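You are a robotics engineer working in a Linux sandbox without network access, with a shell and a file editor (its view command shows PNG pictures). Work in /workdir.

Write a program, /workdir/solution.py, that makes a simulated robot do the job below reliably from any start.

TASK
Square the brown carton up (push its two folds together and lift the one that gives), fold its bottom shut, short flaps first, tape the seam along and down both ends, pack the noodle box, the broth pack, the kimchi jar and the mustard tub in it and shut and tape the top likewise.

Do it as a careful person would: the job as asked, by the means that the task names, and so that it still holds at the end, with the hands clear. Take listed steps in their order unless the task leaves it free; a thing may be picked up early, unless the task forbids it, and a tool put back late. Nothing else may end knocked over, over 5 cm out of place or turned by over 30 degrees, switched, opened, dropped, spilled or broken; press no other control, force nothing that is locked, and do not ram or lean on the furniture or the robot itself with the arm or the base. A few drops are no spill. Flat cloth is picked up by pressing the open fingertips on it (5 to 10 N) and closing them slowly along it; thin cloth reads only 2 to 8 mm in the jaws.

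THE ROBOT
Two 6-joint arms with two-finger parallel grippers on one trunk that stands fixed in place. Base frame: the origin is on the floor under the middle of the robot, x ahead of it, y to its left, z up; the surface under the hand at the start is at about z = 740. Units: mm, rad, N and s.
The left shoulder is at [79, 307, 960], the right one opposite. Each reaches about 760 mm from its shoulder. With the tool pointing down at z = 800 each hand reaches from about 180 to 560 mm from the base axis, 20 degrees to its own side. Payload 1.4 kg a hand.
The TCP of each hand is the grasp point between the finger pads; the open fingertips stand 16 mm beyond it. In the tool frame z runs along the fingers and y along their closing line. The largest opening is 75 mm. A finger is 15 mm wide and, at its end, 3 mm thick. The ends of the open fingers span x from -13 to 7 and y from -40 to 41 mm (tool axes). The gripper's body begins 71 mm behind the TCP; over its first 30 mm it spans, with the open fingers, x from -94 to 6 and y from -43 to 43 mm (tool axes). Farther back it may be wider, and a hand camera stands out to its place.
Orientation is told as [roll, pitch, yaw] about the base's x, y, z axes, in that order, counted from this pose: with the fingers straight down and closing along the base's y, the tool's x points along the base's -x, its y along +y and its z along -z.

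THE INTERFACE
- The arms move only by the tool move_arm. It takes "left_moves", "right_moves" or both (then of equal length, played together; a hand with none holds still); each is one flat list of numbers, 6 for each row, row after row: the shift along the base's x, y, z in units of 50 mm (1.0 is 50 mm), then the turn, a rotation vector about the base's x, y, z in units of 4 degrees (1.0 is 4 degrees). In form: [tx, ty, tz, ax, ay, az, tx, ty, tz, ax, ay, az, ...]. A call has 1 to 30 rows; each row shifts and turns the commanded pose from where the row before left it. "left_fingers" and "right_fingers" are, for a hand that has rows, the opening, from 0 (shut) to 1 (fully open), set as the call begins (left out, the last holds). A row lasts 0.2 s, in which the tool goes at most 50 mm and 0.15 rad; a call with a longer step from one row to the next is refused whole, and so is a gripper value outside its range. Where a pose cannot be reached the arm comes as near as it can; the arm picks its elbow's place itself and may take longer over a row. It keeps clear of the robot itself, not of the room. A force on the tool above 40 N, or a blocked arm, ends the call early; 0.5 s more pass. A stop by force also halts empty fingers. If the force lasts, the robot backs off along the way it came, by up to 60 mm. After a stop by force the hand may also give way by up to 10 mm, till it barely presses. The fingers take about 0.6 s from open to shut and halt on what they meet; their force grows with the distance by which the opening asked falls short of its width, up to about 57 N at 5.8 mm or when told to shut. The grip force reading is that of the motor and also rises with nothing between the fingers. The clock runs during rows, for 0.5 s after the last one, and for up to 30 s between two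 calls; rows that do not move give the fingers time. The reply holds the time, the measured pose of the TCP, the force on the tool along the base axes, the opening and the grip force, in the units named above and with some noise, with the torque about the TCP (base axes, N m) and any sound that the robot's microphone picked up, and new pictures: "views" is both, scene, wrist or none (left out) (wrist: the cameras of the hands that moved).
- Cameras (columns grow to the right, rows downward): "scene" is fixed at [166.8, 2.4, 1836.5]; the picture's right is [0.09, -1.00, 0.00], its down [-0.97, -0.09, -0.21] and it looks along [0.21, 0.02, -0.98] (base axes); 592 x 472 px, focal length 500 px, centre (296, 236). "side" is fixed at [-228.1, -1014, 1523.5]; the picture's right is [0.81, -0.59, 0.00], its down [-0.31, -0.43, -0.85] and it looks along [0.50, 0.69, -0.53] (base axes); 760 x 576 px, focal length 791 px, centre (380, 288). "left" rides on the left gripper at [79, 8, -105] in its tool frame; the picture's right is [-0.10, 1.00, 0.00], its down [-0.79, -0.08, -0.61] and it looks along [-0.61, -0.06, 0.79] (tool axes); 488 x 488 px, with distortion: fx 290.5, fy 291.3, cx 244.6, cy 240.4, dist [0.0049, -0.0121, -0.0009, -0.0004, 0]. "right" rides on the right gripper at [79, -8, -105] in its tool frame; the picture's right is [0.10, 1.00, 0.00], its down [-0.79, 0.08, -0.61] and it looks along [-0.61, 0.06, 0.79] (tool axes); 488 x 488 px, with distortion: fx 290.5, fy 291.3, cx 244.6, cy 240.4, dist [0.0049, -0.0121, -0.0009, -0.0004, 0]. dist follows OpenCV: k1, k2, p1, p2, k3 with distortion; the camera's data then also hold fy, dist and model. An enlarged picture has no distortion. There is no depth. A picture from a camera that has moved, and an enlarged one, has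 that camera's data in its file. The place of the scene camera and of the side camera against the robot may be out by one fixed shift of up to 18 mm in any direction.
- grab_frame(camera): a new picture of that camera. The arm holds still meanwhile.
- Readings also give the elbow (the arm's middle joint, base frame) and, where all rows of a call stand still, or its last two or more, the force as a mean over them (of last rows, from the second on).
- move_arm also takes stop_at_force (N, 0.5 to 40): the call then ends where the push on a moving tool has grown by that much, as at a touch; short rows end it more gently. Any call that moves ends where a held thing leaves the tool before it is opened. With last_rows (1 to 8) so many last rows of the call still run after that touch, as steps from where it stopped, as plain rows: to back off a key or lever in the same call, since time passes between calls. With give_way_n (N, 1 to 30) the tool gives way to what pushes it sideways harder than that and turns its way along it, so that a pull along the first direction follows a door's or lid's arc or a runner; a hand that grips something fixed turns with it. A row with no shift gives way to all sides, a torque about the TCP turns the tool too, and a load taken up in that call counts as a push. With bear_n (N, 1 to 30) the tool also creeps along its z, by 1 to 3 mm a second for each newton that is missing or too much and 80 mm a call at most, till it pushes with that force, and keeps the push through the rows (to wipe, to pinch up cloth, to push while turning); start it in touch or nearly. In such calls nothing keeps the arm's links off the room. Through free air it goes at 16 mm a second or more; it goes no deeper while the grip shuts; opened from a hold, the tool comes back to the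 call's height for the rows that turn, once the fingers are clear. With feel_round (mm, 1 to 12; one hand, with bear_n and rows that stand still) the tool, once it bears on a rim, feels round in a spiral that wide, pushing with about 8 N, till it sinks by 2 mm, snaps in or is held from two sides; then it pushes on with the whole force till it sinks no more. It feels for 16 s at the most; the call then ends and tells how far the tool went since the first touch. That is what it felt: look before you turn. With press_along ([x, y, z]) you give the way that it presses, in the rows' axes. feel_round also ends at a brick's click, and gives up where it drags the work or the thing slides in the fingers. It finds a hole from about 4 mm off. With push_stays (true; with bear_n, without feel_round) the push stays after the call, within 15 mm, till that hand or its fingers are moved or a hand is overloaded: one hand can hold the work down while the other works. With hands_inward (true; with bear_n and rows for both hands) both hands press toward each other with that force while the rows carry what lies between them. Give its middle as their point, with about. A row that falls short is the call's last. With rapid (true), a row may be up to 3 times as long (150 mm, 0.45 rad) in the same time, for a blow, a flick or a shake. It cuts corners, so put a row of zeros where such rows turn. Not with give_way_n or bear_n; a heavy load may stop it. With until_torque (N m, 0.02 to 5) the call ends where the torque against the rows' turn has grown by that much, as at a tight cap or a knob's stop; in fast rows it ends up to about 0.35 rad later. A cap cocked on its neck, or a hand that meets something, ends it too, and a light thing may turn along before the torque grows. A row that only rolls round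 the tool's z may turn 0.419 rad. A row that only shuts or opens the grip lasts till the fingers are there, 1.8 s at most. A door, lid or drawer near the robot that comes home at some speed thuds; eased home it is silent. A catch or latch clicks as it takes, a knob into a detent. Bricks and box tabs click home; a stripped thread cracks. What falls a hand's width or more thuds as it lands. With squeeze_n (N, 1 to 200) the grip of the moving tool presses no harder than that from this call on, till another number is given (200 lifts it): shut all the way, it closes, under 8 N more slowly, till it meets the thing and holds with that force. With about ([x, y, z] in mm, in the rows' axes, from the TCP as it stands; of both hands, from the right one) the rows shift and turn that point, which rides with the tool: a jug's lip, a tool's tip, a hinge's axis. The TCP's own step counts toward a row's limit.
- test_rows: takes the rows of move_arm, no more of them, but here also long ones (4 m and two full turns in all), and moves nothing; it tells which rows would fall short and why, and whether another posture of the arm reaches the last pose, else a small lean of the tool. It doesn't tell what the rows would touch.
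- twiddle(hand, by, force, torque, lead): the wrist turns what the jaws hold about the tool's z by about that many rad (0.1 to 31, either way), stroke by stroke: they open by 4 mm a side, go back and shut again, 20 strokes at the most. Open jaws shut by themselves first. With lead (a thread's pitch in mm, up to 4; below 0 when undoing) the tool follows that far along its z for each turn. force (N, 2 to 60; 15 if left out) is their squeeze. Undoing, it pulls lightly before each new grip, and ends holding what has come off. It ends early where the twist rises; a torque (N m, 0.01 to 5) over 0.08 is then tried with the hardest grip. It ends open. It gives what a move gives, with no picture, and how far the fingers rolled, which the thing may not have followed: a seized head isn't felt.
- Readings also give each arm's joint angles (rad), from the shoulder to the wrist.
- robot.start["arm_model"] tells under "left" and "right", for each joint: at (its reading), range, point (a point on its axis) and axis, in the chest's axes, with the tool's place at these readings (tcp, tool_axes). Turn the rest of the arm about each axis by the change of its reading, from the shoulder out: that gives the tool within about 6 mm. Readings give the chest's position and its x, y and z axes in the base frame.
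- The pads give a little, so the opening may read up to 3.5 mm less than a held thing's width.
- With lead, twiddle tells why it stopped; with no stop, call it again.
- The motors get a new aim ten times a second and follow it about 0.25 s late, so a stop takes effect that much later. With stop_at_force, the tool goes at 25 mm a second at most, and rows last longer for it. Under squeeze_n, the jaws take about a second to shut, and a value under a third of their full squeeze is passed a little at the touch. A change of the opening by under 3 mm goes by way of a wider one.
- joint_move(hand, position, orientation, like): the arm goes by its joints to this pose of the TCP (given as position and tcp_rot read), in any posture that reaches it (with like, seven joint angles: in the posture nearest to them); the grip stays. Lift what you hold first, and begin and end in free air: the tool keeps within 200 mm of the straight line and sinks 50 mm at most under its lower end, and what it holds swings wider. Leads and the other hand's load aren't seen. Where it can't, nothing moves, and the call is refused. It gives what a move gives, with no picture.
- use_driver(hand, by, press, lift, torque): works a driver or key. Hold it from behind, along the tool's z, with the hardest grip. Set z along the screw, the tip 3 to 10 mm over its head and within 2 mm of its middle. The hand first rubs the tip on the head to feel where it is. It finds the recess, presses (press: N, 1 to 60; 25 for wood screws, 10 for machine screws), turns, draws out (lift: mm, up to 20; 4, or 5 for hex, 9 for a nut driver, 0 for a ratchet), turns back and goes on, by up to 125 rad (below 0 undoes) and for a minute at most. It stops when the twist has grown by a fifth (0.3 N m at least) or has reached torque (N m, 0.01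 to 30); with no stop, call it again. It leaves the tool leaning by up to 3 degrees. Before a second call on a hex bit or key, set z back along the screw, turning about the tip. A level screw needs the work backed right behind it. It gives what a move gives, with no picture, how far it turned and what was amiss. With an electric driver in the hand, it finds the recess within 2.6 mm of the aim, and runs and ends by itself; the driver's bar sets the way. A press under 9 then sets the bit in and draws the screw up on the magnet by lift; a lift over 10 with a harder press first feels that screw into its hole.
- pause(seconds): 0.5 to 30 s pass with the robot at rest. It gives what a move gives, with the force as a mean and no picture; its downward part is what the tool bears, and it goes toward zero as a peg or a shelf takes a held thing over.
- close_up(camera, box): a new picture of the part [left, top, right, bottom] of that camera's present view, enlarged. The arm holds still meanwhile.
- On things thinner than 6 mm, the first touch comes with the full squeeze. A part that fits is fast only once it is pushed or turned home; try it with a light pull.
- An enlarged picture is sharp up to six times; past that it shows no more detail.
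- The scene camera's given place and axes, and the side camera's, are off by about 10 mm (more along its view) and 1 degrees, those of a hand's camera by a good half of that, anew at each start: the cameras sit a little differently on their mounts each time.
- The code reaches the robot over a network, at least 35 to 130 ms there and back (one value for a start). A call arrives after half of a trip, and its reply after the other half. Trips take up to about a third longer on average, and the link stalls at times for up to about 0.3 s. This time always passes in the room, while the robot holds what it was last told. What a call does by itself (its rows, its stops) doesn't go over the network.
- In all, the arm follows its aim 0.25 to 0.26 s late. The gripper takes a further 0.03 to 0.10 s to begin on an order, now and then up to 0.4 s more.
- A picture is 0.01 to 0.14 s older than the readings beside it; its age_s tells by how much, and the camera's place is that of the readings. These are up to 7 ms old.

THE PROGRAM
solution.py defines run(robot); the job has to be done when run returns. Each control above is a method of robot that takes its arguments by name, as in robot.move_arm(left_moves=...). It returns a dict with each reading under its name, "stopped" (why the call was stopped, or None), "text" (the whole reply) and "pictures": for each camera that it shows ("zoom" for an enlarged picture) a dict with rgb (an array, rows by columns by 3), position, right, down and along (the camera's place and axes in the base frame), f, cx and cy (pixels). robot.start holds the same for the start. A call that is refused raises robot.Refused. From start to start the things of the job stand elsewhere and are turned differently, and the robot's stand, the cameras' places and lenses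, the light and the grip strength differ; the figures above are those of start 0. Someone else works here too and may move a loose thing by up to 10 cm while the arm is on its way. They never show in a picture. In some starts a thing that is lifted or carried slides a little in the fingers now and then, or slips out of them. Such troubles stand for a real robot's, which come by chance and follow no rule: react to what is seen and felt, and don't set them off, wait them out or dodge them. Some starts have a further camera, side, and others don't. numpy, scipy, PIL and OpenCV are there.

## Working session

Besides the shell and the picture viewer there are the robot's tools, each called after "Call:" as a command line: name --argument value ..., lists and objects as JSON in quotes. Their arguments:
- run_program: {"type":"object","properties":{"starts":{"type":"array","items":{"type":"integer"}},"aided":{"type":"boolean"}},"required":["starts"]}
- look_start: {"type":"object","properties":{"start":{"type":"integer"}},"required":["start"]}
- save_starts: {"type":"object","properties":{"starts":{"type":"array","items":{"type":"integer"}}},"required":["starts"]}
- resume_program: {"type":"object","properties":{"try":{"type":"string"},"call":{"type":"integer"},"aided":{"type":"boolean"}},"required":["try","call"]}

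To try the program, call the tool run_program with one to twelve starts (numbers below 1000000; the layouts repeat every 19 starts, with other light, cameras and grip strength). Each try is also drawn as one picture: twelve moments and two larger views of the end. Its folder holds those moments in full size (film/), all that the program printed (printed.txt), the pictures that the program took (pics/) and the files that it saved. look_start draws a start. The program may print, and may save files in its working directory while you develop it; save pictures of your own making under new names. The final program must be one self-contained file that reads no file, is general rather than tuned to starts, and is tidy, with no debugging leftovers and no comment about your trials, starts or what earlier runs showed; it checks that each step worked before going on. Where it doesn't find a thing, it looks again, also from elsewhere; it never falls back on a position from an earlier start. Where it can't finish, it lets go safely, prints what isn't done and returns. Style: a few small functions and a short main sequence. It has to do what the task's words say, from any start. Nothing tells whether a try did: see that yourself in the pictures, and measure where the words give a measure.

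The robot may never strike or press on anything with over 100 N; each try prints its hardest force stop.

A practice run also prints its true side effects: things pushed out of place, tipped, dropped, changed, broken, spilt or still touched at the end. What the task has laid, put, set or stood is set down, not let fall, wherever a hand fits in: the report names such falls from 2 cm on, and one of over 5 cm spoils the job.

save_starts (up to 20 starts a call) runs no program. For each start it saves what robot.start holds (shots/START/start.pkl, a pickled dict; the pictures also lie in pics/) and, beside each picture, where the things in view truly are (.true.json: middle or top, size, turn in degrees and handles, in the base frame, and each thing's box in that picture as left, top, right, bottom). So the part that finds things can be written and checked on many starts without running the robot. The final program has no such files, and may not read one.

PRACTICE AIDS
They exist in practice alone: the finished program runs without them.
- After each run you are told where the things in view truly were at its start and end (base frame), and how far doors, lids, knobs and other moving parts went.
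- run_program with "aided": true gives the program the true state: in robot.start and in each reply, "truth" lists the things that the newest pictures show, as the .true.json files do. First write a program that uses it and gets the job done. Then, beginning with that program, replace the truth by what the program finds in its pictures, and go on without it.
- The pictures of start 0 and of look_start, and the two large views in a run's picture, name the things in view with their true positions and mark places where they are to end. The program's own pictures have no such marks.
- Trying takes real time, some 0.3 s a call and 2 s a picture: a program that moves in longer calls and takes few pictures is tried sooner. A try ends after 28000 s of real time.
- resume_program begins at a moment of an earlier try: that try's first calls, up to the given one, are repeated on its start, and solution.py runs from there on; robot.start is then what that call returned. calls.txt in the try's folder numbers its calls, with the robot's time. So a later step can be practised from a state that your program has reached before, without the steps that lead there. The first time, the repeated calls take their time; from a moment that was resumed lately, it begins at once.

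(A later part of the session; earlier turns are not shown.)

```bash
cd /workdir && cat src/kin.py src/vision.py
```

```text
"""Square up, fold, tape, pack and shut a carton with two arms.

Millimetres, newtons and degrees in the robot's base frame; joint angles are in radians.
"""
import re
from collections import namedtuple
from itertools import product

import cv2
import numpy as np
from scipy.ndimage import binary_fill_holes, distance_transform_edt, uniform_filter1d
from scipy.optimize import least_squares
from scipy.spatial.transform import Rotation

TABLE = 740.0
X, Y, Z = np.eye(3)
ZERO = np.zeros(3)
DOWN, DOWNWARD = np.diag([-1.0, 1.0, -1.0]), [0, 0, -1]
RAD = np.pi / 180


class Failed(Exception):
    """A step of the job did not work."""


def check(condition, complaint):
    if not condition:
        raise Failed(complaint)


# ---------------------------------------------------------------- geometry

def vec(*a):
    return np.array(a, float)


def norm(v):
    return np.linalg.norm(v)


def unit(v):
    return np.asarray(v, float) / norm(v)


def sin(deg):
    return np.sin(deg * RAD)


def cos(deg):
    return np.cos(deg * RAD)


def azimuth_of(v):
    return np.arctan2(v[1], v[0]) / RAD


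def turn(axis, deg):
    return cv2.Rodrigues(unit(axis) * deg * RAD)[0]


def rotvec(R):
    return Rotation.from_matrix(R).as_rotvec()


def aim(z, x):
    """Tool axes with the fingers along z and the camera's side toward x."""
    z = unit(z)
    x = unit(x - np.dot(x, z) * z)
    return np.column_stack([x, np.cross(z, x), z])


def slant(toward, by, ahead=X, then=0):
    """Straight down, leaned toward one level direction and then about it toward another."""
    return sin(by) * toward + cos(by) * (sin(then) * ahead - cos(then) * Z)


def block(length, width, height, at=ZERO):
    return np.array(list(product((-length / 2, length / 2), (-width / 2, width / 2), (0, height)))) + at


def drum(width, height, at=ZERO):
    return np.array([(width / 2 * cos(a), width / 2 * sin(a), z) for a in range(0, 360, 15) for z in (0, height)]) + at


def grid(length, width, step):
    """Level offsets of up to a length and a width either way."""
    return np.array(list(product(np.arange(-length, length + 0.1, step), np.arange(-width, width + 0.1, step), [0])))


class Frame:
    """Where something stands: a point under its middle and the azimuth of its length."""

    def __init__(self, x, y, azimuth=0.0, z=TABLE):
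        self.origin, self.azimuth = vec(x, y, z), azimuth
        self.axes = turn(Z, azimuth)
        self.along, self.across = self.axes[:, 0], self.axes[:, 1]

    def at(self, a=0, b=0, z=0):
        return self.origin + self.axes @ vec(a, b, z)

    def world(self, points):
        return self.origin + points @ self.axes.T

    def local(self, points):
        return (points - self.origin) @ self.axes

    def moved(self, a=0, b=0, z=0, by=0):
        x, y, z = self.at(a, b, z)
        return Frame(x, y, self.azimuth + by, z)

    def facing(self, azimuth, period=180):
        """The same, counted the way round that is nearest to an azimuth."""
        return self.moved(by=period * round((azimuth - self.azimuth) / period))

    def toward(self, other, share):
        return self.moved(*share * self.local(other.origin), by=share * (other.azimuth - self.azimuth))

    def distance(self, other):
        return norm((other.origin - self.origin)[:2])


class Zone:
    """An upright block of space, with its corners rounded by a margin."""

    def __init__(self, frame, length, width, height=500, margin=0):
        self.frame, self.half, self.height, self.margin = frame, vec(length, width) / 2, height, margin

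    def gap(self, points):
        local = self.frame.local(points)
        beside = np.linalg.norm(np.maximum(abs(local[:, :2]) - self.half, 0), axis=1) - self.margin
        return np.hypot(np.maximum(beside, 0), np.maximum(local[:, 2] - self.height, 0)).min()


# ---------------------------------------------------------------- the arms

SHOULDER = {'left': vec(60, 300, 960), 'right': vec(60, -300, 960)}
LINKS = [(Z, 20 * X), (Y, 264 * Z), (Y, 252.2 * Z), (Y, 73.9 * Z), (X, ZERO), (Z, vec(44, 0, 166.3))]
LIMITS = np.array([[-2.5, 2.5], [-1.536, 2.06], [0.21, 2.814], [-1.296, 1.776], [-1.536, 1.536], [-2.06, 2.06]])
STIFFNESS = vec(400, 400, 400, 13, 10.5, 10) * 1000
TCP, TIP = ZERO, vec(-3, 0, 16)
OPENING = 75.0


def chain(side, q):
    """Axis and place of each joint, and the tool's pose, at these joint angles."""
    p, R, hinges = SHOULDER[side], np.eye(3), []
    for (axis, link), angle in zip(LINKS, q):
        hinges.append((R @ axis, p))
        R = R @ turn(axis, angle / RAD)
        p = p + R @ link
    return hinges, (p, R)


def joints(side, p, R):
    """The six joint angles for a tool pose, elbow up; the arm is stretched where the pose is too far."""
    upper, fore, wrist = (link[2] for _, link in LINKS[1:4])
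    w = p - R @ LINKS[5][1] - SHOULDER[side]
    L = turn(Z, -azimuth_of(w)) @ R
    pitch = np.arctan2(L[0, 2], L[2, 2]) % (2 * np.pi)
    r = np.hypot(w[0], w[1]) - LINKS[0][1][0] - wrist * np.sin(pitch)
    h = w[2] - wrist * np.cos(pitch)
    bend = np.arccos(np.clip((r * r + h * h - upper ** 2 - fore ** 2) / (2 * upper * fore), -1, 1))
    lift = np.arctan2(r, h) - np.arctan2(fore * np.sin(bend), upper + fore * np.cos(bend))
    across = vec(np.cos(pitch), 0, -np.sin(pitch))
    roll = np.arctan2(-across @ L[:, 1], across @ L[:, 0])
    return vec(azimuth_of(w) * RAD, lift, bend, pitch - lift - bend, -np.arcsin(L[1, 2]), roll)


def slack(side, p, R):
    """How far (rad) the tightest joint is from its end at this pose; below 0: out of reach."""
    q = joints(side, p, R)
    return min((q - LIMITS[:, 0]).min(), (LIMITS[:, 1] - q).min())


def posture(side, P, R, point=TIP, bend=np.zeros(6), margin=0.05):
    """Joint angles that bring a point of the tool to P and leave room for a bend, with axes as near to R as they can be."""
    low, high = LIMITS[:, 0] + margin - np.minimum(bend, 0), LIMITS[:, 1] - margin - np.maximum(bend, 0)
    q = joints(side, P - R @ point, R)

    def miss(q):
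        p, Q = chain(side, q)[1]
        return np.r_[p + Q @ point - P, 30 * rotvec(Q @ R.T)]

    return q if np.all((low <= q) & (q <= high)) else least_squares(miss, np.clip(q, low, high), bounds=(low, high), ftol=1e-3).x


def nearest(side, p, R):
    """A pose, or where it is out of reach one near it that is not."""
    return (p, R) if slack(side, p, R) > 0.02 else chain(side, posture(side, p + R @ TIP, R, margin=0.02))[1]


# ---------------------------------------------------------------- seeing

class Shape:
    """How a thing looks: its convex parts, the turn after which they look the same, its own colour and
    that colour's share of it, and the colours inside and outside its outline."""

    def __init__(self, parts, period, colour, share, inside='thing', outside='table'):
        self.parts, self.period, self.colour, self.share = parts, period, colour, share
        self.inside, self.outside = inside, outside
        self.size = np.ptp(np.vstack(parts), axis=0)


class View:
    """A picture with its camera, sorted by colour."""

    def __init__(self, picture, shift=ZERO):
        self.origin = picture['position'] + shift
        self.axes = np.column_stack([picture[k] for k in ('right', 'down', 'along')])
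        self.lens = np.array([[picture['f'], 0, picture['cx']], [0, picture.get('fy', picture['f']), picture['cy']], Z])
        rgb = picture['rgb']
        if picture.get('dist') is not None:
            rgb = cv2.undistort(rgb, self.lens, np.array(picture['dist'], float))
        r, g, b = np.log(cv2.GaussianBlur(rgb.astype(np.float32), (0, 0), 0.7) + 12).transpose(2, 0, 1)
        green, warm, light = g - (r + b) / 2, (r - b) / 2, (r + g + b) / 3
        white = (abs(green) < 0.04) & (abs(warm) < 0.12) & (light > 4)
        if white.mean() > 0.003:
            warm = warm - np.median(warm[white])
        table = (green > 0.1) & (abs(warm) < 0.1)
        light = light - (np.median(light[table]) if table.mean() > 0.01 else np.percentile(light, 70))
        table = (green - warm > np.interp(light, (-1, 0, 0.3), (0.1, 0.075, 0.04))) & (green + warm > 0.03) & (abs(warm) < 0.15)
        dark = (light < -0.35) & ~table & (abs(warm) < 0.13) & (green > -0.1)
        red = (green < -0.12) & (warm > 0.15)
        brown = (warm > 0.12) & (green > -0.06) & (green < 0.16) & ~table
        grey = (light < 0.1) & ~table & (abs(warm) < 0.1) & (green > -0.1)
        masks = {'table': table, 'dark': dark, 'light': ~dark, 'thing': ~table & ~dark, 'grey': grey, 'not grey': ~grey,
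                 'red': red, 'not red': ~red & ~dark, 'brown': brown, 'not brown': ~brown,
                 'pale': (light > -0.1) & ~table & (abs(warm - 0.03) < 0.12) & (green > -0.05),
                 'tape': (warm > 0.25) & (green > 0.08) & (green < 0.62 * warm),
                 'blue': warm < -0.17, 'yellow': (green > 0.16) & (warm > 0.2), 'warmth': warm}
        self.masks = {name: mask.astype(np.float32) for name, mask in masks.items()}

    def project(self, P):
        seen = (P - self.origin) @ self.axes @ self.lens.T
        return seen[..., :2] / np.maximum(seen[..., 2:], 1)

    def sample(self, mask, pixels):
        return cv2.remap(self.masks[mask], pixels.astype(np.float32), None, cv2.INTER_LINEAR)

    def outline(self, parts):
        """Points along the common outline of convex parts, and the way out at each in the picture."""
        points, normals, hulls = [], [], []
        for part in parts:
            pixels = self.project(part).astype(np.float32)
            hull = cv2.convexHull(pixels, returnPoints=False).ravel()
            hulls.append(pixels[hull])
            for i, j in zip(hull, np.roll(hull, -1)):
                step = pixels[j] - pixels[i]
                count = int(np.clip(norm(step) / 3, 1, 60))
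                points += [part[i] + (part[j] - part[i]) * (k + 0.5) / count for k in range(count)]
                normals += [unit((step[1], -step[0]))] * count
        points, normals = np.array(points), np.array(normals)
        outer = [all(cv2.pointPolygonTest(hull, tuple(pixel), False) < 0 for hull in hulls) for pixel in self.project(points) + 3 * normals]
        return points[outer], normals[outer]

    def ignore(self, decoys):
        """Leave out pixels that are brown without the carton, and count what brown card encloses as carton."""
        card = np.maximum(self.masks['brown'], self.masks['tape']) * ~decoys
        card = binary_fill_holes(cv2.morphologyEx(card, cv2.MORPH_CLOSE, np.ones((5, 5)))) | decoys
        self.masks['brown'], self.masks['not brown'] = (card & ~decoys).astype(np.float32), (~card).astype(np.float32)

    def edges(self, pixels, normals, reach, inside, outside):
        """How far out from each pixel the inside gives way to the outside, and whether it does."""
        steps = np.arange(-reach - 4, reach + 4.1, 0.5)
        lines = pixels[:, None] + steps[:, None] * normals[:, None]
        inner, outer = (uniform_filter1d(self.sample(mask, lines), 5) for mask in (inside, outside))
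        score = inner[:, :-12] * outer[:, 12:] * (1 - 0.25 * abs(steps[6:-6]) / reach)
        best = steps[6:-6][score.argmax(1)]
        weight = score ** 4 * (abs(steps[6:-6] - best[:, None]) < 4) + 1e-9
        return weight @ steps[6:-6] / weight.sum(1), score.max(1) > 0.5

    def slide(self, points, normals, offsets, mask, step):
        """The offset that puts most points of an outline on the border of a mask, and their share."""
        pixels = self.project(points + offsets[:, None])
        shares = (self.sample(mask, pixels - step * normals) * (1 - self.sample(mask, pixels + step * normals))).mean(1)
        return offsets[shares.argmax()], shares.max()

    def fit(self, parts, origin, axes, spread, reach, inside, outside):
        """Shift and turn a model till its outline lies on edges; spread: how far (mm, degrees) it may be off.
        Gives its origin, its axes and the share of its outline that was found."""
        def posed(points, x):
            return origin + x[:3] + (points - origin) @ Rotation.from_rotvec(x[3:] * RAD).as_matrix().T

        parts, x = [origin + part @ axes.T for part in parts], np.zeros(6)
        pixel = norm(origin - self.origin) / self.lens[0, 0]
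        for share in (1, 1, 0.6, 0.4, 0.25, 0.15, 0.1):
            points, normals = self.outline([posed(part, x) for part in parts])
            pixels = self.project(points)
            width = max(3.0, round(share * reach / pixel))
            gaps, found = self.edges(pixels, normals, width, inside, outside)
            points = origin + (points - origin - x[:3]) @ Rotation.from_rotvec(x[3:] * RAD).as_matrix()
            slopes = np.column_stack([((self.project(posed(points, x + d)) - pixels) * normals).sum(1) for d in np.eye(6)])
            step, prior = np.zeros(6), np.diag(30 / np.square(spread))
            for _ in range(4):
                weights = found / (1 + np.square((gaps - slopes @ step) / (0.4 * width)))
                step = np.linalg.solve(slopes.T * weights @ slopes + prior, slopes.T @ (weights * gaps) - prior @ x)
            x = x + step
        visible = np.mean(sum(self.sample(mask, pixels[:, None]) for mask in (inside, outside)) > 0.5)
        support = np.mean(found & (abs(gaps - slopes @ step) < max(1.5, 2.5 / pixel))) / max(visible, 0.75)
        return origin + x[:3], Rotation.from_rotvec(x[3:] * RAD).as_matrix() @ axes, support

    def guesses(self, shape, near, radius):
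        """The likeliest places of a shape within a radius, with their scores, from a map of the picture at its height."""
        cell = max(3.0, shape.size[:2].min() / 25)
        extent = int(np.linalg.norm(np.vstack(shape.parts)[:, :2], axis=1).max() / cell) + 6
        span = np.arange(-int(radius / cell) - extent, int(radius / cell) + extent + 1) * cell
        grid = np.stack(np.broadcast_arrays(near[0] + span, near[1] + span[:, None], TABLE + 0.7 * shape.size[2]), -1)
        maps = [self.sample(name, self.project(grid)) for name in (shape.colour, shape.inside, shape.outside)]
        azimuths, scores = np.arange(0, shape.period, 10), []
        for azimuth in azimuths:
            body = np.zeros((2 * extent + 1,) * 2, np.float32)
            for part in shape.parts:
                corners = np.round((part @ turn(Z, azimuth).T)[:, :2] / cell + extent).astype(np.int32)
                cv2.fillConvexPoly(body, cv2.convexHull(corners), 1)
            rim = cv2.dilate(body, np.ones((9, 9))) - cv2.dilate(body, np.ones((3, 3)))
            colour, filled, free = (cv2.filter2D(m, -1, kernel / kernel.sum()) for m, kernel in zip(maps, (body, body, rim)))
            scores.append(np.minimum(colour / shape.share, 1) * filled ** 2 * (0.2 + free))
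        best, guesses = np.max(scores, 0) * (np.hypot(span, span[:, None]) <= radius), []
        while best.max() > 0.15 and len(guesses) < 3:
            i, j = np.unravel_index(best.argmax(), best.shape)
            guesses.append((Frame(*grid[i, j, :2], azimuths[np.argmax([s[i, j] for s in scores])]), float(best[i, j])))
            cv2.circle(best, (int(j), int(i)), extent // 2, 0, -1)
        return guesses

    def match(self, shape, guess, depth, tilt):
        """The place near a guess where a shape fits, and the share of its outline found there."""
        spread, top = vec(30, 30, depth, tilt, tilt, 15), shape.size[2]
        origin, axes, support = self.fit(shape.parts, guess.origin, guess.axes, spread, 12 + top / 8, shape.inside, shape.outside)
        x, y, z = origin + top * (axes[:, 2] - Z)
        return Frame(x, y, azimuth_of(axes[:, 0]), z), support

    def misfit(self, shape, place):
        """How wide (pixels) the border is, on average, in which a shape at a place and the picture differ."""
        body = np.zeros_like(self.masks[shape.inside])
        for part in shape.parts:
            cv2.fillConvexPoly(body, cv2.convexHull(np.round(16 * self.project(place.world(part))).astype(np.int32)), 1, shift=4)
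        round_it = cv2.dilate(body, np.ones((61, 61))) - body
        return (body * self.masks[shape.outside] + round_it * self.masks[shape.inside]).sum() / (4 * np.sqrt(body.sum() + 1))

    def find(self, shape, near, radius, depth=1, tilt=0.01):
        """Where a shape stands, or None; depth and tilt: how far the table may seem out of place."""
        guesses = self.guesses(shape, near.origin, radius)
        guesses += [(guess.moved(by=near.azimuth - guess.azimuth), score) for guess, score in guesses[:1] if shape.period > 1]
        matches = [(*self.match(shape, guess, depth, tilt), score) for guess, score in guesses]
        frame, support, _ = max(matches, key=lambda m: m[1] * m[2], default=(None, 0, 0))
        return frame.facing(near.azimuth, shape.period) if support > 0.3 else None
```

```bash
cd /workdir && cat src/scene.py src/main.py
```

```text
LONG, SHORT, WALL, FLAP, CARD = 220.0, 150.0, 112.0, 75.0, 3.5
OUTER_LONG, OUTER_SHORT = LONG + 2 * CARD, SHORT + 2 * CARD
UPRIGHT, UPTURNED = WALL + CARD, WALL + FLAP


def sheared(parts, way, angles):
    """One state of the carton: its shapes when it is out of square by these angles."""
    return [Shape([part + np.outer(part @ way, X) * np.tan(deg * RAD) for part in parts], 180, 'brown', 0.8, 'brown', 'not brown')
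            for deg in angles]


def lying(height):
    """The carton on its side; height: from its far end to the hinges of the flaps at its near end."""
    return sheared([block(OUTER_LONG, height + FLAP, OUTER_SHORT)], -Z, (-3, 1, 5, 10))


def standing(height):
    return sheared([block(OUTER_LONG, OUTER_SHORT, height)], Y, (-3, 0, 3, 6, 9, 13))


def folded(height, *angles):
    """The carton with its short flaps in and its far and near long flap bent in by these angles."""
    flaps = [np.array([(a, side * (OUTER_SHORT / 2 - r * sin(deg)), height + r * cos(deg))
                       for a in (-OUTER_LONG / 2, OUTER_LONG / 2) for r in (0, FLAP)]) for side, deg in zip((-1, 1), angles)]
    return sheared([block(OUTER_LONG, OUTER_SHORT, height), *flaps], Y, (-3, 2, 7))


def finger(side, width):
    """The end of a finger, in the tool's frame."""
    ends = ((5, 17, 2.5), (-7, 17, 2.5), (5, -10, 7.5), (-31, -10, 7.5), (5, -24, 12.5), (-44, -24, 12.5))
    return np.array([(x, side * (width / 2 + y), z) for x, z, thick in ends for y in (0, thick)])


FLAT, = sheared([block(365, 261, 9)], Z, [0])
GROCERIES = {'noodle box': Shape([block(150, 48, 34)], 180, 'pale', 0.6),
             'broth pack': Shape([block(56, 40, 64)], 180, 'blue', 0.5),
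             'kimchi jar': Shape([drum(54, 60)], 1, 'red', 0.15),
             'mustard tub': Shape([drum(46, 40)], 1, 'yellow', 0.15)}
GUN = Shape([block(129, 21, 26, vec(7.5, 0, 16)), drum(72, 1, vec(130, 26, 54))], 360, 'red', 0.7, 'red', 'not red')
DROOP = vec(9, -8, 0)  # how far the tips of level hands hang back from their readings
PLATFORM = Zone(Frame(10, 0), 300, 860, 120)
MAP = np.stack(np.broadcast_arrays(np.arange(0, 900, 5.0)[:, None], np.arange(-750, 650, 5.0), TABLE), -1)


def fingertip_offset(view, poses):
    """How far from these poses of the shut hands a picture shows their fingertips."""
    tips = np.vstack([finger(-1, 0), finger(1, 0)])
    rough, _ = view.slide(*view.outline([p + tips @ R.T for p, R in poses]), grid(48, 48, 3), 'grey', 2)
    fits = [view.fit([tips], p + rough, R, vec(15, 15, 0.01, 0.01, 0.01, 3), 12, 'grey', 'not grey') for p, R in poses]
    offsets = [seen - p for (seen, _, support), (p, _) in zip(fits, poses) if support > 0.4]
    check(offsets, 'the fingertips are not in sight')
    return np.mean(offsets, 0)


class Scene:
    """What the cameras have shown: the groceries still on the table, the carton, and where there is bare table."""

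    def __init__(self, rig):
        self.rig, self.shift, self.error, self.view = rig, ZERO, ZERO, None
        self.things = dict.fromkeys(GROCERIES)
        self.carton, self.state, self.shape = Frame(400, -200, 90), [FLAT], FLAT
        self.bare = np.zeros(MAP.shape[:2], bool)
        self.leaflet = self.edge = self.station = self.decoys = self.room = self.gun = None

    def look(self):
        """A new picture from the scene camera, with the arms out of the way."""
        self.rig.park()
        self.view = View(self.rig.picture('scene'), self.shift)
        if self.decoys is not None:
            self.view.ignore(self.decoys)

    def close_view(self, hand):
        """A picture from a hand's camera, which is placed by where it shows the open fingers."""
        view, p = View(self.rig.picture(hand.side)), hand.where(TCP)
        fingers = [finger(side, hand.width) - 8 * Z for side in (-1, 1)]
        seen, _, support = view.fit(fingers, p - hand.axes @ hand.mount, hand.axes, vec(12, 12, 12, 0.01, 0.01, 0.01), 14, 'dark', 'light')
        if support > 0.48:
            hand.mount = (p - seen) @ hand.axes
        view.origin = view.origin + hand.axes @ hand.mount
        return view

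    def search(self, hand, shape, places):
        """Look for a thing from above each of these places with a hand's camera."""
        for place in places:
            out = hand.outward(place.origin)
            P = SHOULDER[hand.side] + out * min((place.origin - SHOULDER[hand.side]) @ out - 40, 380)
            hand.go(*hand.route(P, aim(place.origin - P, -out), P[2]), jaws=OPENING)
            found = self.close_view(hand).find(shape, place, 200, 25, 3)
            if found:
                return Frame(*found.origin[:2], found.azimuth)
        return None

    def match_carton(self, state):
        """How badly the scene picture fits the carton in a state; and the shape and place that fit best."""
        def fitted(shape, guess):
            found, _ = self.view.match(shape, guess, 1, 0.01)
            return self.view.misfit(shape, found), shape, Frame(*found.origin[:2], found.azimuth)

        fits, azimuth = [fitted(state[0], self.carton)], self.carton.azimuth
        if fits[0][0] > 3:
            guesses = [guess.facing(azimuth) for guess, _ in self.view.guesses(state[0], self.carton.origin, 200)]
            guesses += [guess.moved(by=azimuth - guess.azimuth) for guess in guesses[:1]]
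            fits += [fitted(state[0], guess) for guess in guesses if abs(guess.azimuth - azimuth) < 65]
        place = min(fits, key=lambda fit: fit[0])[2]
        return min((fitted(shape, place) for shape in state), key=lambda fit: fit[0])

    def find_carton(self, likely=None, *others):
        """Look for the carton in its last state, or in a likely one unless another fits clearly better."""
        states = [likely or self.state, *others]
        for _ in range(2):
            self.look()
            fits = [self.match_carton(state) for state in states]
            best = int(np.argmin([fit[0] + 0.5 * (k > 0) for k, fit in enumerate(fits)]))
            if fits[best][0] < 8.5:
                self.state, (_, self.shape, self.carton) = states[best], fits[best]
                self.find_groceries()
                return self.carton
        raise Failed('the carton is not in any shape that it should have')

    def shows_tape(self):
        """Whether the last picture shows tape all along the middle of the carton's top."""
        points = np.array([[self.carton.at(a, b, self.shape.size[2]) for a in range(-90, 91, 10)] for b in (0, -50, 50)])
        seam, *beside = self.view.sample('warmth', self.view.project(points))
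        return np.percentile(seam - np.mean(beside, 0), 20) > 0.12

    def find_inside(self, shape, place):
        """Where near a place a thing stands in the carton, by the far edges of its top; or None."""
        def fitted(by):
            points, normals = self.view.outline([place.moved(by=by).world(shape.parts[0])])
            top = points[:, 2] > place.origin[2] + shape.size[2] - 1
            return self.view.slide(points[top], normals[top], grid(36, 24, 1.5) @ self.carton.axes.T, shape.colour, 1.2)

        offset, share = max(map(fitted, (0, -3, 3, -6, 6)), key=lambda fit: fit[1])
        return place.origin + offset if share > 0.3 else None

    def find_groceries(self):
        """Note where the scene picture shows groceries and bare table; a hidden thing keeps its last place."""
        self.bare |= self.view.sample('table', self.view.project(MAP)) > 0.5
        for name, last in self.things.items():
            found = self.view.find(GROCERIES[name], last or Frame(430, 130), 150 if last else 330)
            if found and (name != 'noodle box' or self.leaflet.local(found.origin)[0] < 60):
                self.things[name] = Frame(*found.origin[:2], found.azimuth)
                self.mark_bare(GROCERIES[name], self.things[name])
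        self.room = 5 * distance_transform_edt(self.bare)

    def mark_bare(self, shape, place):
        self.bare |= np.all(abs(place.local(MAP))[..., :2] < shape.size[:2] / 2 + 6, -1)

    def room_at(self, points):
        """How far these points are from the table's edge and from things that are no part of the job."""
        cells = np.round((points - MAP[0, 0])[:, :2] / 5).astype(int)
        return self.room[tuple(np.clip(cells, 0, np.array(self.bare.shape) - 1).T)].min()

    def place_camera(self):
        """Correct the scene camera's height by the flat carton's size, and its place by where it shows the fingertips."""
        self.look()
        flat = self.view.find(FLAT, self.carton, 300, depth=40)
        check(flat, 'the flat carton is not in sight')
        self.shift = self.shift + (TABLE - flat.origin[2]) * Z

        def profile(hand, height):
            P = vec(max(flat.origin[0], 380), flat.origin[1] + 25 + 75 * hand.sign, height)
            out = hand.outward(P)
            return hand.pose(P, aim(slant(out, 68), hand.sign * np.cross(Z, out)))

        self.rig.gather(profile, [940], 0, 0)
        self.rig.both(profile, [860])
        view = View(self.rig.picture('scene'), self.shift)
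        poses = [(hand.where(TCP), hand.axes) for hand in self.rig.hands]
        self.rig.both(profile, [940])
        self.shift = self.shift - fingertip_offset(view, poses) - DROOP

    def find_decoys(self):
        """Note what else than the flat carton looks brown."""
        brown = np.maximum(self.view.masks['brown'], self.view.masks['tape'])
        corners = self.view.project(self.carton.world(block(*FLAT.size + (20, 20, 0))))
        cv2.fillConvexPoly(brown, cv2.convexHull(corners.astype(np.int32)), 0)
        self.decoys = cv2.dilate(cv2.morphologyEx(brown, cv2.MORPH_OPEN, np.ones((2, 2))), np.ones((5, 5))) > 0

    def find_limits(self):
        """Find the foot of the leaflet behind the flat carton, and the table's near edge."""
        x, y, _ = self.carton.origin
        pixels, xs, ys = self.view.project(MAP), MAP[:, 0, 0], MAP[0, :, 1]
        table = self.view.sample('table', pixels)
        ended = (uniform_filter1d(table + self.view.sample('brown', pixels), 3, axis=0) < 0.3) & (xs > x + 100)[:, None]
        right, left = (np.median(xs[ended.argmax(0)][abs(ys - y - side) < 60]) - 5 for side in (-100, 50))
        self.leaflet = Frame((left + right) / 2, y - 25, np.clip(azimuth_of((150, right - left)), -9, 9))
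        beside = (table > 0.5) & (abs(ys - y) < 400)
        self.edge = self.leaflet.moved(np.percentile(self.leaflet.local(MAP[beside])[:, 0], 0.5))


# ---------------------------------------------------------------- the job

TRIES = 4


def back_off(scene):
    """After a mishap: set down what is still held, and take the hands up and away."""
    scene.rig.pause(1)
    for hand in scene.rig.hands:
        if hand.holds and hand.width > 15:
            put_back(hand) if hand.holds in GROCERIES else scene.gun.put_down()
        elif hand.holds in scene.things:
            scene.things[hand.holds] = None
        hand.holds, hand.weight = None, 0
        if not hand.parked:
            hand.grip(max(hand.width + 12, 30))
            hand.leave(-45 * hand.axes[:, 2], speed=100)
            hand.go(*hand.rise(TABLE + scene.shape.size[2] + 60))
    scene.rig.park()


def attempt(scene, step, *args):
    """Do a step; after a mishap, back off and give False."""
    try:
        step(scene, *args)
        return True
    except (Failed, scene.rig.robot.Refused) as mishap:
        print('Mishap:', mishap)
        back_off(scene)
        return False


def persist(scene, step, *args):
    """Do a step that checks itself; if it fails, look again and repeat it."""
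    for _ in range(TRIES):
        if attempt(scene, step, *args):
            return
        if scene.station:
            scene.find_carton()
    raise Failed('it failed %d times' % TRIES)


def change(scene, after, step, *args):
    """Do a step till the carton is seen in the state that it should leave it in."""
    before = scene.state
    for _ in range(TRIES):
        scene.find_carton(*((after, before) if attempt(scene, step, *args) else (before, after)))
        if scene.state is after:
            return
    raise Failed('the carton stayed as it was')


def survey(scene):
    """Place the scene camera, and find the carton, the groceries, the table's limits and the tape gun."""
    scene.place_camera()
    scene.look()
    flat = scene.view.find(FLAT, scene.carton, 300)
    check(flat, 'the flat carton is not in sight')
    scene.carton = Frame(*flat.origin[:2], flat.azimuth)
    scene.find_limits()
    scene.find_decoys()
    scene.mark_bare(FLAT, scene.carton)
    scene.find_groceries()
    scene.gun = Gun(scene)
    choose_station(scene)


JOB = [('find the things', persist, survey),
       ('square the carton up', change, lying(UPTURNED), square_up),
       ('stand it bottom up', change, standing(UPTURNED + FLAP), stand_up, UPTURNED),
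       ('fold the short bottom flaps', persist, fold_short_flaps, UPTURNED),
       ('fold the long bottom flaps', persist, fold_long_flaps, UPTURNED),
       ('tape the bottom', persist, tape, UPTURNED, 6),
       ('turn the carton over', turn_over),
       *[('pack the ' + name, persist, pack, name) for name in PACKING],
       ('fold the short top flaps', persist, fold_short_flaps, UPRIGHT),
       ('fold the long top flaps', persist, fold_long_flaps, UPRIGHT),
       ('tape the top', persist, tape, UPRIGHT, 9),
       ('put the tape gun back', persist, put_gun_back)]


def run(robot):
    scene = Scene(Rig(robot))
    for k, (_, driver, *step) in enumerate(JOB):
        try:
            driver(scene, *step)
        except (Failed, robot.Refused) as mishap:
            print('Stopped, as %s. Not done: %s.' % (mishap, ', '.join(words for words, *_ in JOB[k:])))
            attempt(scene, back_off)
            return
```

```bash
cd /workdir && cat src/carton.py
```

```text
# ---------------------------------------------------------------- making the carton

def choose_station(scene):
    """Where the carton is to stand: between the table's edge and the leaflet, clear of the gun, and within both arms' reach."""
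    def x_of(line):
        return line.origin[0] + (line.origin[1] + 150) * line.along[1]

    x = max(x_of(scene.edge) + 125, np.clip(x_of(scene.leaflet) - 150, 370, 400))
    reach = SHOULDER['left'][1] - np.sqrt(580 ** 2 - (x - SHOULDER['left'][0]) ** 2)
    scene.station = Frame(x, max(reach, scene.carton.origin[1] - 20, scene.gun.home.world(Gun.ROLL)[1] + 260), 90)


def drag(scene, goal):
    """Slide the flat carton to a goal, with a fingertip of each hand pressing on it."""
    rig, flat = scene.rig, scene.carton
    spots = {hand: vec(125 * hand.sign, np.clip((flat.at(125 * hand.sign)[0] - 340) / -flat.across[0], -105, 0), 9)
             for hand in rig.hands}

    def on_card(hand, share, lift, pull=0):
        P, ahead = (flat.toward(goal, k).world(spots[hand]) + lift * Z for k in (share, share + 0.1))
        R = hand.leaned(P, aim(slant(hand.outward(P), 15 * (hand.sign > 0)), -hand.outward(P)))
        return hand.pose(P, R, pull * unit(ahead - P))

    rig.gather(on_card, (0, 130), 0, 0)
    rig.both(on_card, (0, 16))
    rig.both(on_card, *[(0, 16)] * 14, *[(k / 6, 16, 3.5) for k in range(7)], (1, 16), speed=75, bear_n=6, press_along=DOWNWARD)
    rig.play({hand: [(hand.p + 40 * Z, hand.R)] for hand in rig.hands})
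    for hand in rig.hands:
        hand.sync()
    rig.both(on_card, (1, 130))
    scene.carton = goal


def lay_ready(scene):
    """Make room round the flat carton and lay it straight before the station."""
    x, y, _ = scene.station.origin
    goal = Frame(x, max(scene.carton.origin[1], y - 105, scene.gun.home.world(Gun.ROLL)[1] + 322), 90)
    for _ in range(4):
        flat = scene.carton
        left, near, _ = goal.local(flat.origin)
        ready = -14 < left < 28 and abs(near) < 24 and abs(flat.azimuth - 90) < 6
        end = flat if ready else goal
        fold, swept = end.moved(FLAT.size[0] / 2), [Zone(flat.toward(end, k / 3), *FLAT.size[:2], margin=15) for k in range(4)]
        clear(scene, swept + [Zone(fold.moved(b=-25), 150, 190), Zone(fold.moved(-sidestep(scene, end)), 210, 290), turning_zone(scene)])
        if ready:
            return scene.carton
        drag(scene, goal.moved(4))
        scene.find_carton()
    raise Failed('the flat carton would not slide into place')


def sidestep(scene, flat):
    """How far the carton is pulled to the right while it opens."""
    return np.clip(flat.origin[1] + SHORT / 2 - scene.station.origin[1], 0, 90)


def opening(hand, fold, R, side, deg, squeeze, down=0, ahead=0):
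    """The aim that holds the carton's right fold, which lay at fold, opened by an angle."""
    P = fold + SHORT * ((cos(2) - cos(deg)) * side + (sin(deg) - sin(2)) * Z)
    diagonal = unit((LONG + SHORT * cos(deg)) * side - SHORT * sin(deg) * Z)
    return hand.pose(P, R, squeeze * diagonal - down * Z + ahead * side)


def pry(hand, post, table, R, side):
    """Push the right fold toward the post and lift it till it gives; gives where it lay.
    Pushed too low, the carton rises shut; too high, the finger slips over the fold."""
    def advance(*angles, speed=40):
        hand.go(*[opening(hand, fold, R, side, deg, np.interp(deg, (20, 40), (22, 7))) for deg in angles], speed=speed)
        return (hand.where() - fold) @ side

    height, step, last = 9.0, 2.2, 0
    for _ in range(6):
        hand.settle(table + height * Z, R)
        while (post - hand.where()) @ side > 392:
            hand.touch(((post - hand.where()) @ side - 345) * side, 3)
        fold = hand.where()
        held = (post - fold) @ side > 355 and advance(2) < 32 and advance(4, 7, 12, 20, speed=20) < 50
        if held and advance(25, 30, 35, 40, 45) > 46:
            return fold
        table = table + ((post - table) @ side - 402) * side
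        if held:
            advance(35, 25, 15, 8, 2)
        else:
            hand.go(hand.pose(hand.where() + 20 * Z, R), hand.pose(table + 45 * Z, R), speed=100)
        way = 1 if held else -1
        step /= 2 if way == -last else 1
        height, last = height + way * step, way
    raise Failed('neither fold would give')


def square_up(scene):
    """The left hand stands as a post at one fold; the right one pushes the other fold against it and lifts it."""
    flat, rig = lay_ready(scene), scene.rig
    left, right, side = rig.left, rig.right, flat.along
    axes = {hand: aim(-0.3 * flat.across - 0.38 * hand.sign * side - 0.85 * Z, flat.across) for hand in rig.hands}

    def beside(hand, height):
        return hand.pose(flat.at(hand.sign * (FLAT.size[0] / 2 + 17), 0, height), axes[hand])

    def opened(*how):
        return opening(right, fold, axes[right], side, *how)

    rig.gather(beside, [150], 4, 0)
    rig.both(beside, [24])
    table = right.lower(40, 5)
    right.leave(20 * Z)
    left.lower(40, 5)
    post = left.lower(15, 15, push_stays=True)
    check(max(table[2], post[2]) < TABLE + 14, 'the fingers did not meet the table')
    fold = pry(right, post, table, axes[right], side)
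    right.go(*[opened(deg, 7) for deg in range(50, 71, 5)], speed=60)
    left.leave(20 * Z)
    step = -sidestep(scene, flat) * side
    rig.play({hand: [(hand.p + step, hand.R)] for hand in rig.hands}, speed=60)
    fold = fold + step
    right.go(*[opened(deg, 5, (deg - 70) * 0.4) for deg in range(75, 91, 5)], speed=60)
    left.leave(25 * side + 40 * Z)
    left.shift(100 * side + 120 * Z)
    right.go(*[opened(deg, 0, np.interp(deg, (90, 140), (8, 4)), np.interp(deg, (90, 140), (2.5, 0))) for deg in range(95, 146, 5)], speed=60)
    rig.pause(8)
    right.go(*[opened(deg, 0, np.interp(deg, (90, 135), (0, 5))) for deg in range(140, 89, -5)], speed=60)
    right.leave(60 * Z - 30 * side)
    scene.carton = Frame(*(fold + (SHORT + LONG / 2) * side)[:2], flat.azimuth)


def stand_up(scene, height):
    """Pinch the lying carton's upper near flap and stand the carton on its far end, at the station."""
    clear(scene, [turning_zone(scene)])
    hand, tube, half = scene.rig.left, scene.carton, (height + FLAP) / 2
    first, last = tube.origin + half * X, scene.station.origin - OUTER_SHORT / 2 * X

    def axes(pitch):
        ahead = turn(Y, pitch) @ X
        return aim(ahead - Y, ahead + Y)

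    def tipped(share, body, pitch, lift):
        hinge = first + share * (last - first) + turn(Y, body) @ vec(-height, 0, 155) + lift * Z
        return hand.pose(hinge - 52 * turn(Y, pitch) @ X + 45 * Y, axes(pitch), point=TCP)

    P, back = tube.at(45, half, 155) + turn(Y, 45) @ vec(20, 0, 26), -60 * axes(45)[:, 2]
    hand.go(*hand.route(P + back, axes(45), P[2] + 70, TCP), jaws=OPENING)
    hand.go(hand.pose(P, axes(45), point=TCP), speed=100)
    hand.go(tipped(0, 8, 45, 0), jaws=0, speed=70, squeeze_n=200)
    hand.go(tipped(0.36, 20, 45, 8), tipped(0.7, 35, 48, 20), tipped(1, 55, 68, 20), speed=120)
    hand.go(tipped(1, 60, 72, 0), tipped(1, 70, 78, -1), tipped(1, 80, 81, -1), tipped(1, 90, 84, 0), speed=70)
    hand.grip(38)
    hand.leave(-70 * hand.R[:, 2])
    hand.go(*hand.rise(TABLE + height + FLAP + 30))
    scene.carton = scene.station


def fold_short_flaps(scene, height):
    """Each hand bends a short flap far past level and holds it there, so that it springs back to about level."""
    rig, top = scene.rig, scene.carton.moved(z=height)

    def on_flap(hand, deg, r=56):
        out = hand.sign * top.along
        normal = cos(deg) * out + sin(deg) * Z
        P = top.at(hand.sign * (LONG / 2 - r * sin(deg)), 0, r * cos(deg) - CARD) + 8 * normal
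        z = slant(-out, np.interp(deg, (0, 90, 135, 160), (42, 40, 30, 18)), -top.across, np.interp(deg, (-25, 40), (12, 3)))
        return hand.pose(P, aim(z, out), -np.interp(deg, (-5, 15), (0, 3)) * normal)

    rig.gather(on_flap, (-30, 115), 49, 49)
    rig.both(on_flap, (-30, 62), *[[deg] for deg in (0, 20, 40, 65, 90, 110, 130, 145, 156)], speed=80)
    rig.pause(8)
    depth = max(top.local(hand.where())[2] for hand in rig.hands)
    rig.both(on_flap, [145], [130], [110], [90], [45], (10, 110), (-20, 130), speed=120)
    check(depth < -35, 'a short flap would not go in')
    scene.find_carton(folded(height, 0, 0))


def fold_long_flaps(scene, height):
    """Each hand bends a long flap down to level, so that both stay leaning in."""
    rig, top = scene.rig, scene.carton.moved(z=height)

    def on_flap(hand, inward, above, force=0, away=0):
        out, deg = -hand.sign * top.across, azimuth_of((above, max(inward + 7, 0)))
        P = top.at(z=above) + (SHORT / 2 - inward) * out + away * (top.along if hand.sign > 0 else Z / 3)
        if hand.sign > 0:
            z = slant(-top.along, np.interp(deg, (0, 90), (64, 50)), out, np.interp(deg, (0, 60), (3, -10)))
        else:
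            z = slant(-out, np.interp(deg, (0, 60), (38, 50)))
        return hand.pose(P, aim(z, top.across), -force * (cos(deg) * out + sin(deg) * Z))

    rig.gather(on_flap, (-35, 70, 0, 150), 0, OPENING)
    rig.both(on_flap, (-30, 56), speed=150)
    rig.both(on_flap, (-7, 56), (0, 56, 3), (15, 55, 6), (42, 50, 6), (48, 30, 6), (46, 8, 7), speed=60)
    rig.pause(3)
    highest = max(top.local(hand.where())[2] for hand in rig.hands)
    rig.both(on_flap, (40, 30, 2), (25, 55), (5, 100), (0, 100, 0, 100), speed=100)
    check(highest < 22, 'a long flap would not go down')
    scene.find_carton(folded(height, 49, 49))


def swivel(scene, height, goal, force):
    """Squeeze the carton's ends between the fingertips and turn it on the table to a goal."""
    clear(scene, [turning_zone(scene)])
    rig, start = scene.rig, scene.carton

    def at_end(hand, share, gap, push=0, z=-25):
        box = start.toward(goal, share)
        lean, ahead = (31, 15) if hand.sign > 0 else np.array([25, 22]) + (box.azimuth - 90) / 55 * vec(-7.5, 30)
        fingers = slant(-hand.sign * box.along, lean, -box.across, ahead)
        R = turn(fingers, 25 * (hand.sign > 0)) @ aim(fingers, box.across)
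        return hand.pose(box.at(hand.sign * (116 + gap), 0, height + z), R, -hand.sign * push * box.along)

    rig.gather(at_end, (0, 45, 0, 90), 0, 0)
    rig.squeeze(at_end, [0], [[k / 6] for k in range(1, 7)], force, 90)
    rig.both(at_end, (1, 45, 0, 90))
    scene.carton = goal


def turn_to(scene, height, azimuth, force):
    """Bring the carton onto the station at an azimuth; each new try allows a little more."""
    goal = scene.station.moved(by=azimuth - 90)
    for k in range(5):
        off = azimuth - scene.carton.azimuth
        if scene.carton.distance(goal) < 18 + 3 * k and abs(off) < 3.5 + k:
            return
        if k < 4:
            attempt(scene, swivel, height, goal.moved(by=np.clip(off, -2, 2)), force)
            scene.find_carton()
    raise Failed('the carton would not turn')


def lay_down(scene):
    """Lift the carton by two fingertips near its near wall, so that it swings onto its far wall, and set it down."""
    turn_to(scene, UPTURNED, 91, 6)
    rig, box = scene.rig, scene.carton

    def pivot(hand, share, across, z, pitch, gap, push):
        place = box.toward(scene.station, share)
        ahead = cos(pitch) * -place.across - sin(pitch) * Z
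        fingers = cos(36) * ahead - hand.sign * sin(36) * place.along
        R = turn(fingers, -25 * hand.sign) @ aim(fingers, np.cross(place.along, ahead))
        return hand.pose(place.at(hand.sign * (116 + gap), across, z), R, -hand.sign * push * place.along)

    rig.gather(pivot, (0, 36, 250, 55, 45, 0), 0, 0)
    steps = [(0, 33, 163, 64), (0.5, 27, 194, 78), (1, 20, 182, 88), (1, 18, 152, 88), (1, 0, 136, 95), (1, -22, 116, 100)]
    rig.squeeze(pivot, (0, 36, 134, 55), steps, 6, 80)
    rig.both(pivot, (1, -22, 250, 75, 50, 0))
    scene.carton = scene.station.moved(b=15)


def turn_over(scene):
    """Lay the carton on its side and stand it on its taped bottom, as far as the camera shows that to be needed."""
    on_side, on_end = lying(UPRIGHT), standing(UPRIGHT + FLAP)
    for _ in range(2 * TRIES + 1):
        if scene.state is on_side:
            attempt(scene, stand_up, UPRIGHT)
            scene.find_carton(on_end, on_side)
        elif scene.shows_tape():
            attempt(scene, lay_down)
            scene.find_carton(on_side, on_end)
        else:
            return
    raise Failed('the carton would not turn over')
```

```bash
cd /workdir && cat src/tape.py
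```

```text
# ---------------------------------------------------------------- taping

class Gun:
    """The tape gun. Its frame starts in the handle, with its length toward the roller."""

    ROLL, ROLLER, WEIGHT_AT, HALF_WIDTH, RADIUS = vec(130, 26, 0), vec(234, -35, 29), vec(118, 10, 29), 23, 10
    CARRY = vec(25, 0, 27), DOWN
    WORK = vec(50, 0, 27), aim(vec(0.4, 0, -1), X)

    def __init__(self, scene):
        self.scene, self.hand, self.grip = scene, scene.rig.right, None
        self.place = self.home = self.search(Frame(scene.edge.at(150)[0], scene.carton.origin[1] - 300))
        self.hand.go(*self.hand.rise(960))

    def search(self, near):
        found = self.scene.search(self.hand, GUN, [near.moved(a, b) for b in (0, -120, 120) for a in (0, 120)])
        check(found, 'the tape gun is not in sight')
        return found

    def sight(self, grip, above):
        """Look at the gun from above a grip; gives how far it lies from where it was thought to lie."""
        hand, place = self.hand, self.place
        hand.go(*hand.route(place.world(grip[0]) + above * Z, place.axes @ grip[1], TABLE + 27 + above, TCP), jaws=OPENING)
        seen = self.scene.close_view(hand).find(GUN, place, 130, 20, 3) or self.search(place)
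        self.place = Frame(*seen.origin[:2], seen.azimuth, np.clip(seen.origin[2], TABLE - 2, TABLE + 8))
        return seen.distance(place)

    def seize(self, grip):
        """Close in on the handle by the hand's camera and grip it."""
        hand = self.hand
        check([self.sight(grip, above) for above in (75, 75, 40)][-1] < 15, 'the tape gun is not where it was')
        if self.grip is None and self.place.distance(self.home) > 35:
            self.home = self.place
        hand.go(self.lying(self.place, grip, 0), jaws=50, speed=80)
        hand.grip(0, rows=5, squeeze_n=200)
        check(17 < hand.width < 27, 'the fingers missed the tape gun')
        self.grip = grip
        hand.holds, hand.weight, hand.centre = 'tape gun', 3.8, grip[1].T @ (self.WEIGHT_AT - grip[0])

    def lying(self, place, grip, lift):
        P = place.world(grip[0]) + lift * Z
        return self.hand.pose(P, self.hand.leaned(P, place.axes @ grip[1], TCP), point=TCP)

    def release(self):
        """Set the gun down at its place."""
        hand, place = self.hand, self.place
        hand.go(self.lying(place, self.grip, 12), speed=120)
        hand.weight = 0
        hand.go(self.lying(place, self.grip, -1), speed=40)
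        hand.grip(60)
        hand.holds = None
        hand.go(self.lying(place, self.grip, 100))

    def lay(self, goal):
        """Shift and turn the gun on the table."""
        self.seize(self.CARRY)
        start, self.place = self.place, Frame(*goal.origin[:2], goal.azimuth, self.place.origin[2])
        rolls = [place.moved(*self.ROLL) for place in (start, self.place)]
        self.hand.go(*[self.lying(rolls[0].toward(rolls[1], k / 5).moved(*-self.ROLL), self.CARRY, 14) for k in range(6)], speed=120)
        self.release()

    def ready_place(self):
        """Where the gun must lie for the wrist to grip it the other way round, as taping needs."""
        x, y, _ = self.home.world(self.ROLL) - SHOULDER['right']
        y = min(y + 30, self.scene.station.origin[1] - SHOULDER['right'][1] - 260)
        x = min(x, np.sqrt(480 ** 2 - y ** 2))
        return Frame(*SHOULDER['right'][:2] + (x, y), azimuth_of((x, y)) + 66).moved(*-self.ROLL)

    def take(self):
        """Pick the gun up for taping."""
        ready = self.ready_place()
        if self.place.distance(ready) > 40 or self.place.azimuth < ready.azimuth - 8:
            self.lay(ready)
        self.seize(self.WORK)
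        self.hand.go(self.lying(self.place, self.WORK, 60), self.lying(self.place, self.WORK, 150), speed=150)

    def put_down(self):
        if self.hand.where()[2] > TABLE + 150:
            self.hand.go(*self.hand.swing(self.lying(self.place, self.grip, 150)))
        self.release()
        self.hand.go(*self.hand.rise(930))


class Strip:
    """One strip of tape, laid by feel. Places are the roller's: along the seam, across it and above the flaps' hinges."""

    END, TOP, DEPTH = OUTER_LONG / 2 + Gun.RADIUS, CARD + Gun.RADIUS, -49

    def __init__(self, gun, seam):
        self.hand, self.seam, self.tilt, self.drift = gun.hand, seam, 25, ZERO
        self.roller = Gun.WORK[1].T @ (Gun.ROLLER - Gun.WORK[0])

    def where(self):
        return self.seam.local(self.hand.where(self.roller))

    def axes(self, tilt):
        """The tool's axes with the gun standing on the seam, its handle leaning ahead by a tilt."""
        self.tilt, along = tilt, self.seam.along
        length, side = -cos(tilt) * Z - sin(tilt) * along, sin(tilt) * Z - cos(tilt) * along
        return np.column_stack([length, side, np.cross(length, side)]) @ Gun.WORK[1]

    def aim(self, place, tilt, push=ZERO):
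        return self.hand.pose(self.seam.world(place), self.axes(tilt), self.seam.axes @ push, self.roller)

    def waiting(self):
        return self.aim(vec(-60, 190, 1030 - self.seam.origin[2]), 25)

    def go(self, *steps, speed=70):
        self.hand.go(*[self.aim(vec(*place), tilt) for *place, tilt in steps], speed=speed)

    def feel(self, place, tilt, push, tries=6):
        return self.seam.local(self.hand.bear(self.seam.world(place), self.axes(tilt), self.seam.axes @ push, self.roller, tries))

    def gauge(self, inward, level):
        """Ease off a face of the carton that lies at a known level, and correct the roller's place in the hand by it."""
        self.hand.go(self.aim(self.where() - self.drift, self.tilt, 2 * inward), speed=60)
        error = np.clip((self.where() - level) @ inward, -22, 22) * inward
        self.roller = self.roller - self.hand.axes.T @ self.seam.axes @ error

    def roll(self, steps, inward, force=6.5):
        """Roll through places on a face of the carton, pressing on it."""
        def level(v):
            return v - (v @ inward) * inward

        start = self.where()
        self.drift = level(self.drift)
        for *place, tilt in steps:
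            place = self.where() + level(place - self.where())
            self.hand.go(self.aim(place - self.drift, tilt, force * inward), speed=60)
            self.drift = np.clip(self.drift + level(self.where() - place) / 2, -15, 15)
            check(abs((self.where() - start) @ inward) < 30, 'the tape gun ran off the carton')

    def line_up(self):
        """Find the seam: touch the long wall twice with the end of the roller, and then the top beside the seam."""
        touches = []
        for along in (50, -70):
            self.go((along, 130, -18, 20), speed=200)
            touches.append(self.feel(vec(along, 118, -18), 20, -2.5 * Y))
            self.go((*touches[-1] + 15 * Y, 20))
        wall = Frame(*self.seam.world(np.mean(touches, 0))[:2], self.seam.azimuth + azimuth_of(touches[0] - touches[1]), self.seam.origin[2])
        self.seam = wall.moved(wall.local(self.seam.origin)[0], -Gun.HALF_WIDTH - OUTER_SHORT / 2)
        self.go((-70, 118, 40, 18), (-70, 42, 40, 18), speed=150)
        self.feel(vec(-70, 42, 26), 18, -6 * Z)
        self.gauge(-Z, self.TOP * Z)

    def up_first_end(self):
        self.go((-70, 42, 38, 18), (-160, 15, 38, 10), (-160, 0, self.DEPTH, 10), speed=150)
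        self.feel(vec(-138, 0, self.DEPTH), 10, 2.5 * X)
        self.roll([(0, 0, self.DEPTH + z, 10) for z in (0, 2, 11, 21, 31, 40)], X)
        self.gauge(X, -self.END * X)

    def onto_top(self):
        self.go((-130, 0, -5, 10), (-128, 0, 26, 14), (-99, 0, 26, 18), (-99, 0, 15, 18))
        self.drift = ZERO
        self.along_top(-99, -99)
        self.along_top(-86, -72)

    def along_top(self, first, last):
        places = np.linspace(first, last, 2 + (last - first) // 15)
        self.roll([(along, 0, 0, np.interp(along, (-20, 55), (18, 40))) for along in places], -Z)

    def down_last_end(self):
        self.gauge(-Z, self.TOP * Z)
        self.go((103, 0, 26, 43), (143, 0, 26, 50), (143, 0, -16, 50))
        self.drift = np.clip(self.where() - (143, 0, -16), -10, 10)
        self.feel(vec(126, 0, -16) - self.drift, 50, -1.5 * X, 5)
        self.roll([(0, 0, -14, 50)], -X, 3.5)
        self.roll([(0, 0, z, 50) for z in np.linspace(-13, self.DEPTH, 5)], -X, 6)

    def cut(self):
        """Tip the gun onto its blade till the tape is heard to snap."""
        for tilt in (44, 36, 28, 20):
            if 'snap' not in self.hand.rig.heard:
                self.roll([(0, 0, self.DEPTH, tilt)], -X, 4)

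    def withdraw(self):
        """Take the gun off whichever face it is on, and up."""
        place = self.where()
        place = place + 22 * unit(np.r_[place[:2] * (abs(place[:2]) > (110, 80)), 1])
        self.go((*place, self.tilt))
        self.go((*place[:2], max(place[2], 70), self.tilt), speed=150)


def hold_both_flaps(hand, seam):
    """Press both long flaps shut, one with each finger."""
    R = aim(slant(-seam.along, 42), seam.along)
    hand.go(*hand.swing(hand.pose(seam.at(20, 0, 110), R)), jaws=OPENING)
    hand.go(*[hand.pose(seam.at(20, 0, z), R, -push * Z) for z, push in ((55, 0), (25, 5), (12, 10))], speed=60)
    hand.go(hand.pose(seam.at(20), R, -22 * Z), jaws=41, speed=25)
    check(abs(seam.local(hand.where())[2]) < 12, 'the long flaps would not shut')


def change_hold(hand, seam):
    """Take the hand off the seam and out of the gun's way; gives the aims that then hold the carton behind the gun."""
    R, P = aim(slant(-seam.along, 42), seam.along), seam.at(-35, -14)
    ways = (turn(Z, azimuth) @ X for azimuth in range(-95, -40, 5))
    Q = next((Q for Q in (aim(slant(way, 46), -way) for way in ways) if hand.reaches(P, Q)), R)
    hand.go(hand.pose(seam.at(20), R), hand.pose(seam.at(20, 0, 35), R), hand.pose(seam.at(0, -90, 40), Q), speed=120)
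    return [hand.pose(P + 25 * Z, Q), hand.pose(P + 2 * Z, Q), hand.pose(P, Q, 3 * seam.along - 23 * Z)]


def lay_strip(rig, strip):
    """Up one end, along the top and down the other end, while the left hand holds the carton.
    The tape is heard to rip off the roll once for each two centimetres that stick."""
    hold_both_flaps(rig.left, strip.seam)
    strip.line_up()
    rig.listen('rip')
    strip.up_first_end()
    check(rig.listen('rip') >= 2, 'the tape did not stick to the first end')
    strip.onto_top()
    check(rig.listen('rip') >= 1, 'the tape did not stick to the flaps')
    hold = change_hold(rig.left, strip.seam)
    strip.along_top(-57, 55)
    rig.left.go(*hold, speed=60)
    strip.along_top(68, 97)
    check(rig.listen('rip') >= 6, 'the tape did not stick along the seam')
    strip.down_last_end()
    check(rig.listen('rip') >= 2, 'the tape did not stick to the last end')
    strip.cut()


def tape(scene, height, squeeze):
    """Turn the carton so that the gun's handle will pass the left arm, and tape its seam."""
    turn_to(scene, height, azimuth_of(SHOULDER['left'] - scene.station.origin) + 17, squeeze)
    rig, strip, shut = scene.rig, Strip(scene.gun, scene.carton.moved(z=height)), standing(height + CARD)
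    scene.state = shut + folded(height, 49, 49)
    scene.gun.take()
    rig.right.go(*rig.right.swing(strip.waiting()), speed=150)
    try:
        lay_strip(rig, strip)
    finally:
        strip.withdraw()
        rig.left.go(*rig.left.rise(TABLE + height + 75), speed=100)
        rig.park(rig.left)
        rig.right.go(strip.waiting())
    check(rig.listen('snap'), 'the tape was not cut')
    scene.gun.put_down()
    scene.find_carton(shut)
    check(scene.shows_tape(), 'no tape is seen on the seam')


def put_gun_back(scene):
    gun = scene.gun
    gun.lay(gun.home)
    gun.sight(gun.CARRY, 75)
    scene.rig.park()
    check(gun.place.distance(gun.home) < 25 and abs(gun.place.azimuth - gun.home.azimuth) < 15, 'the tape gun is not back in its place')
```

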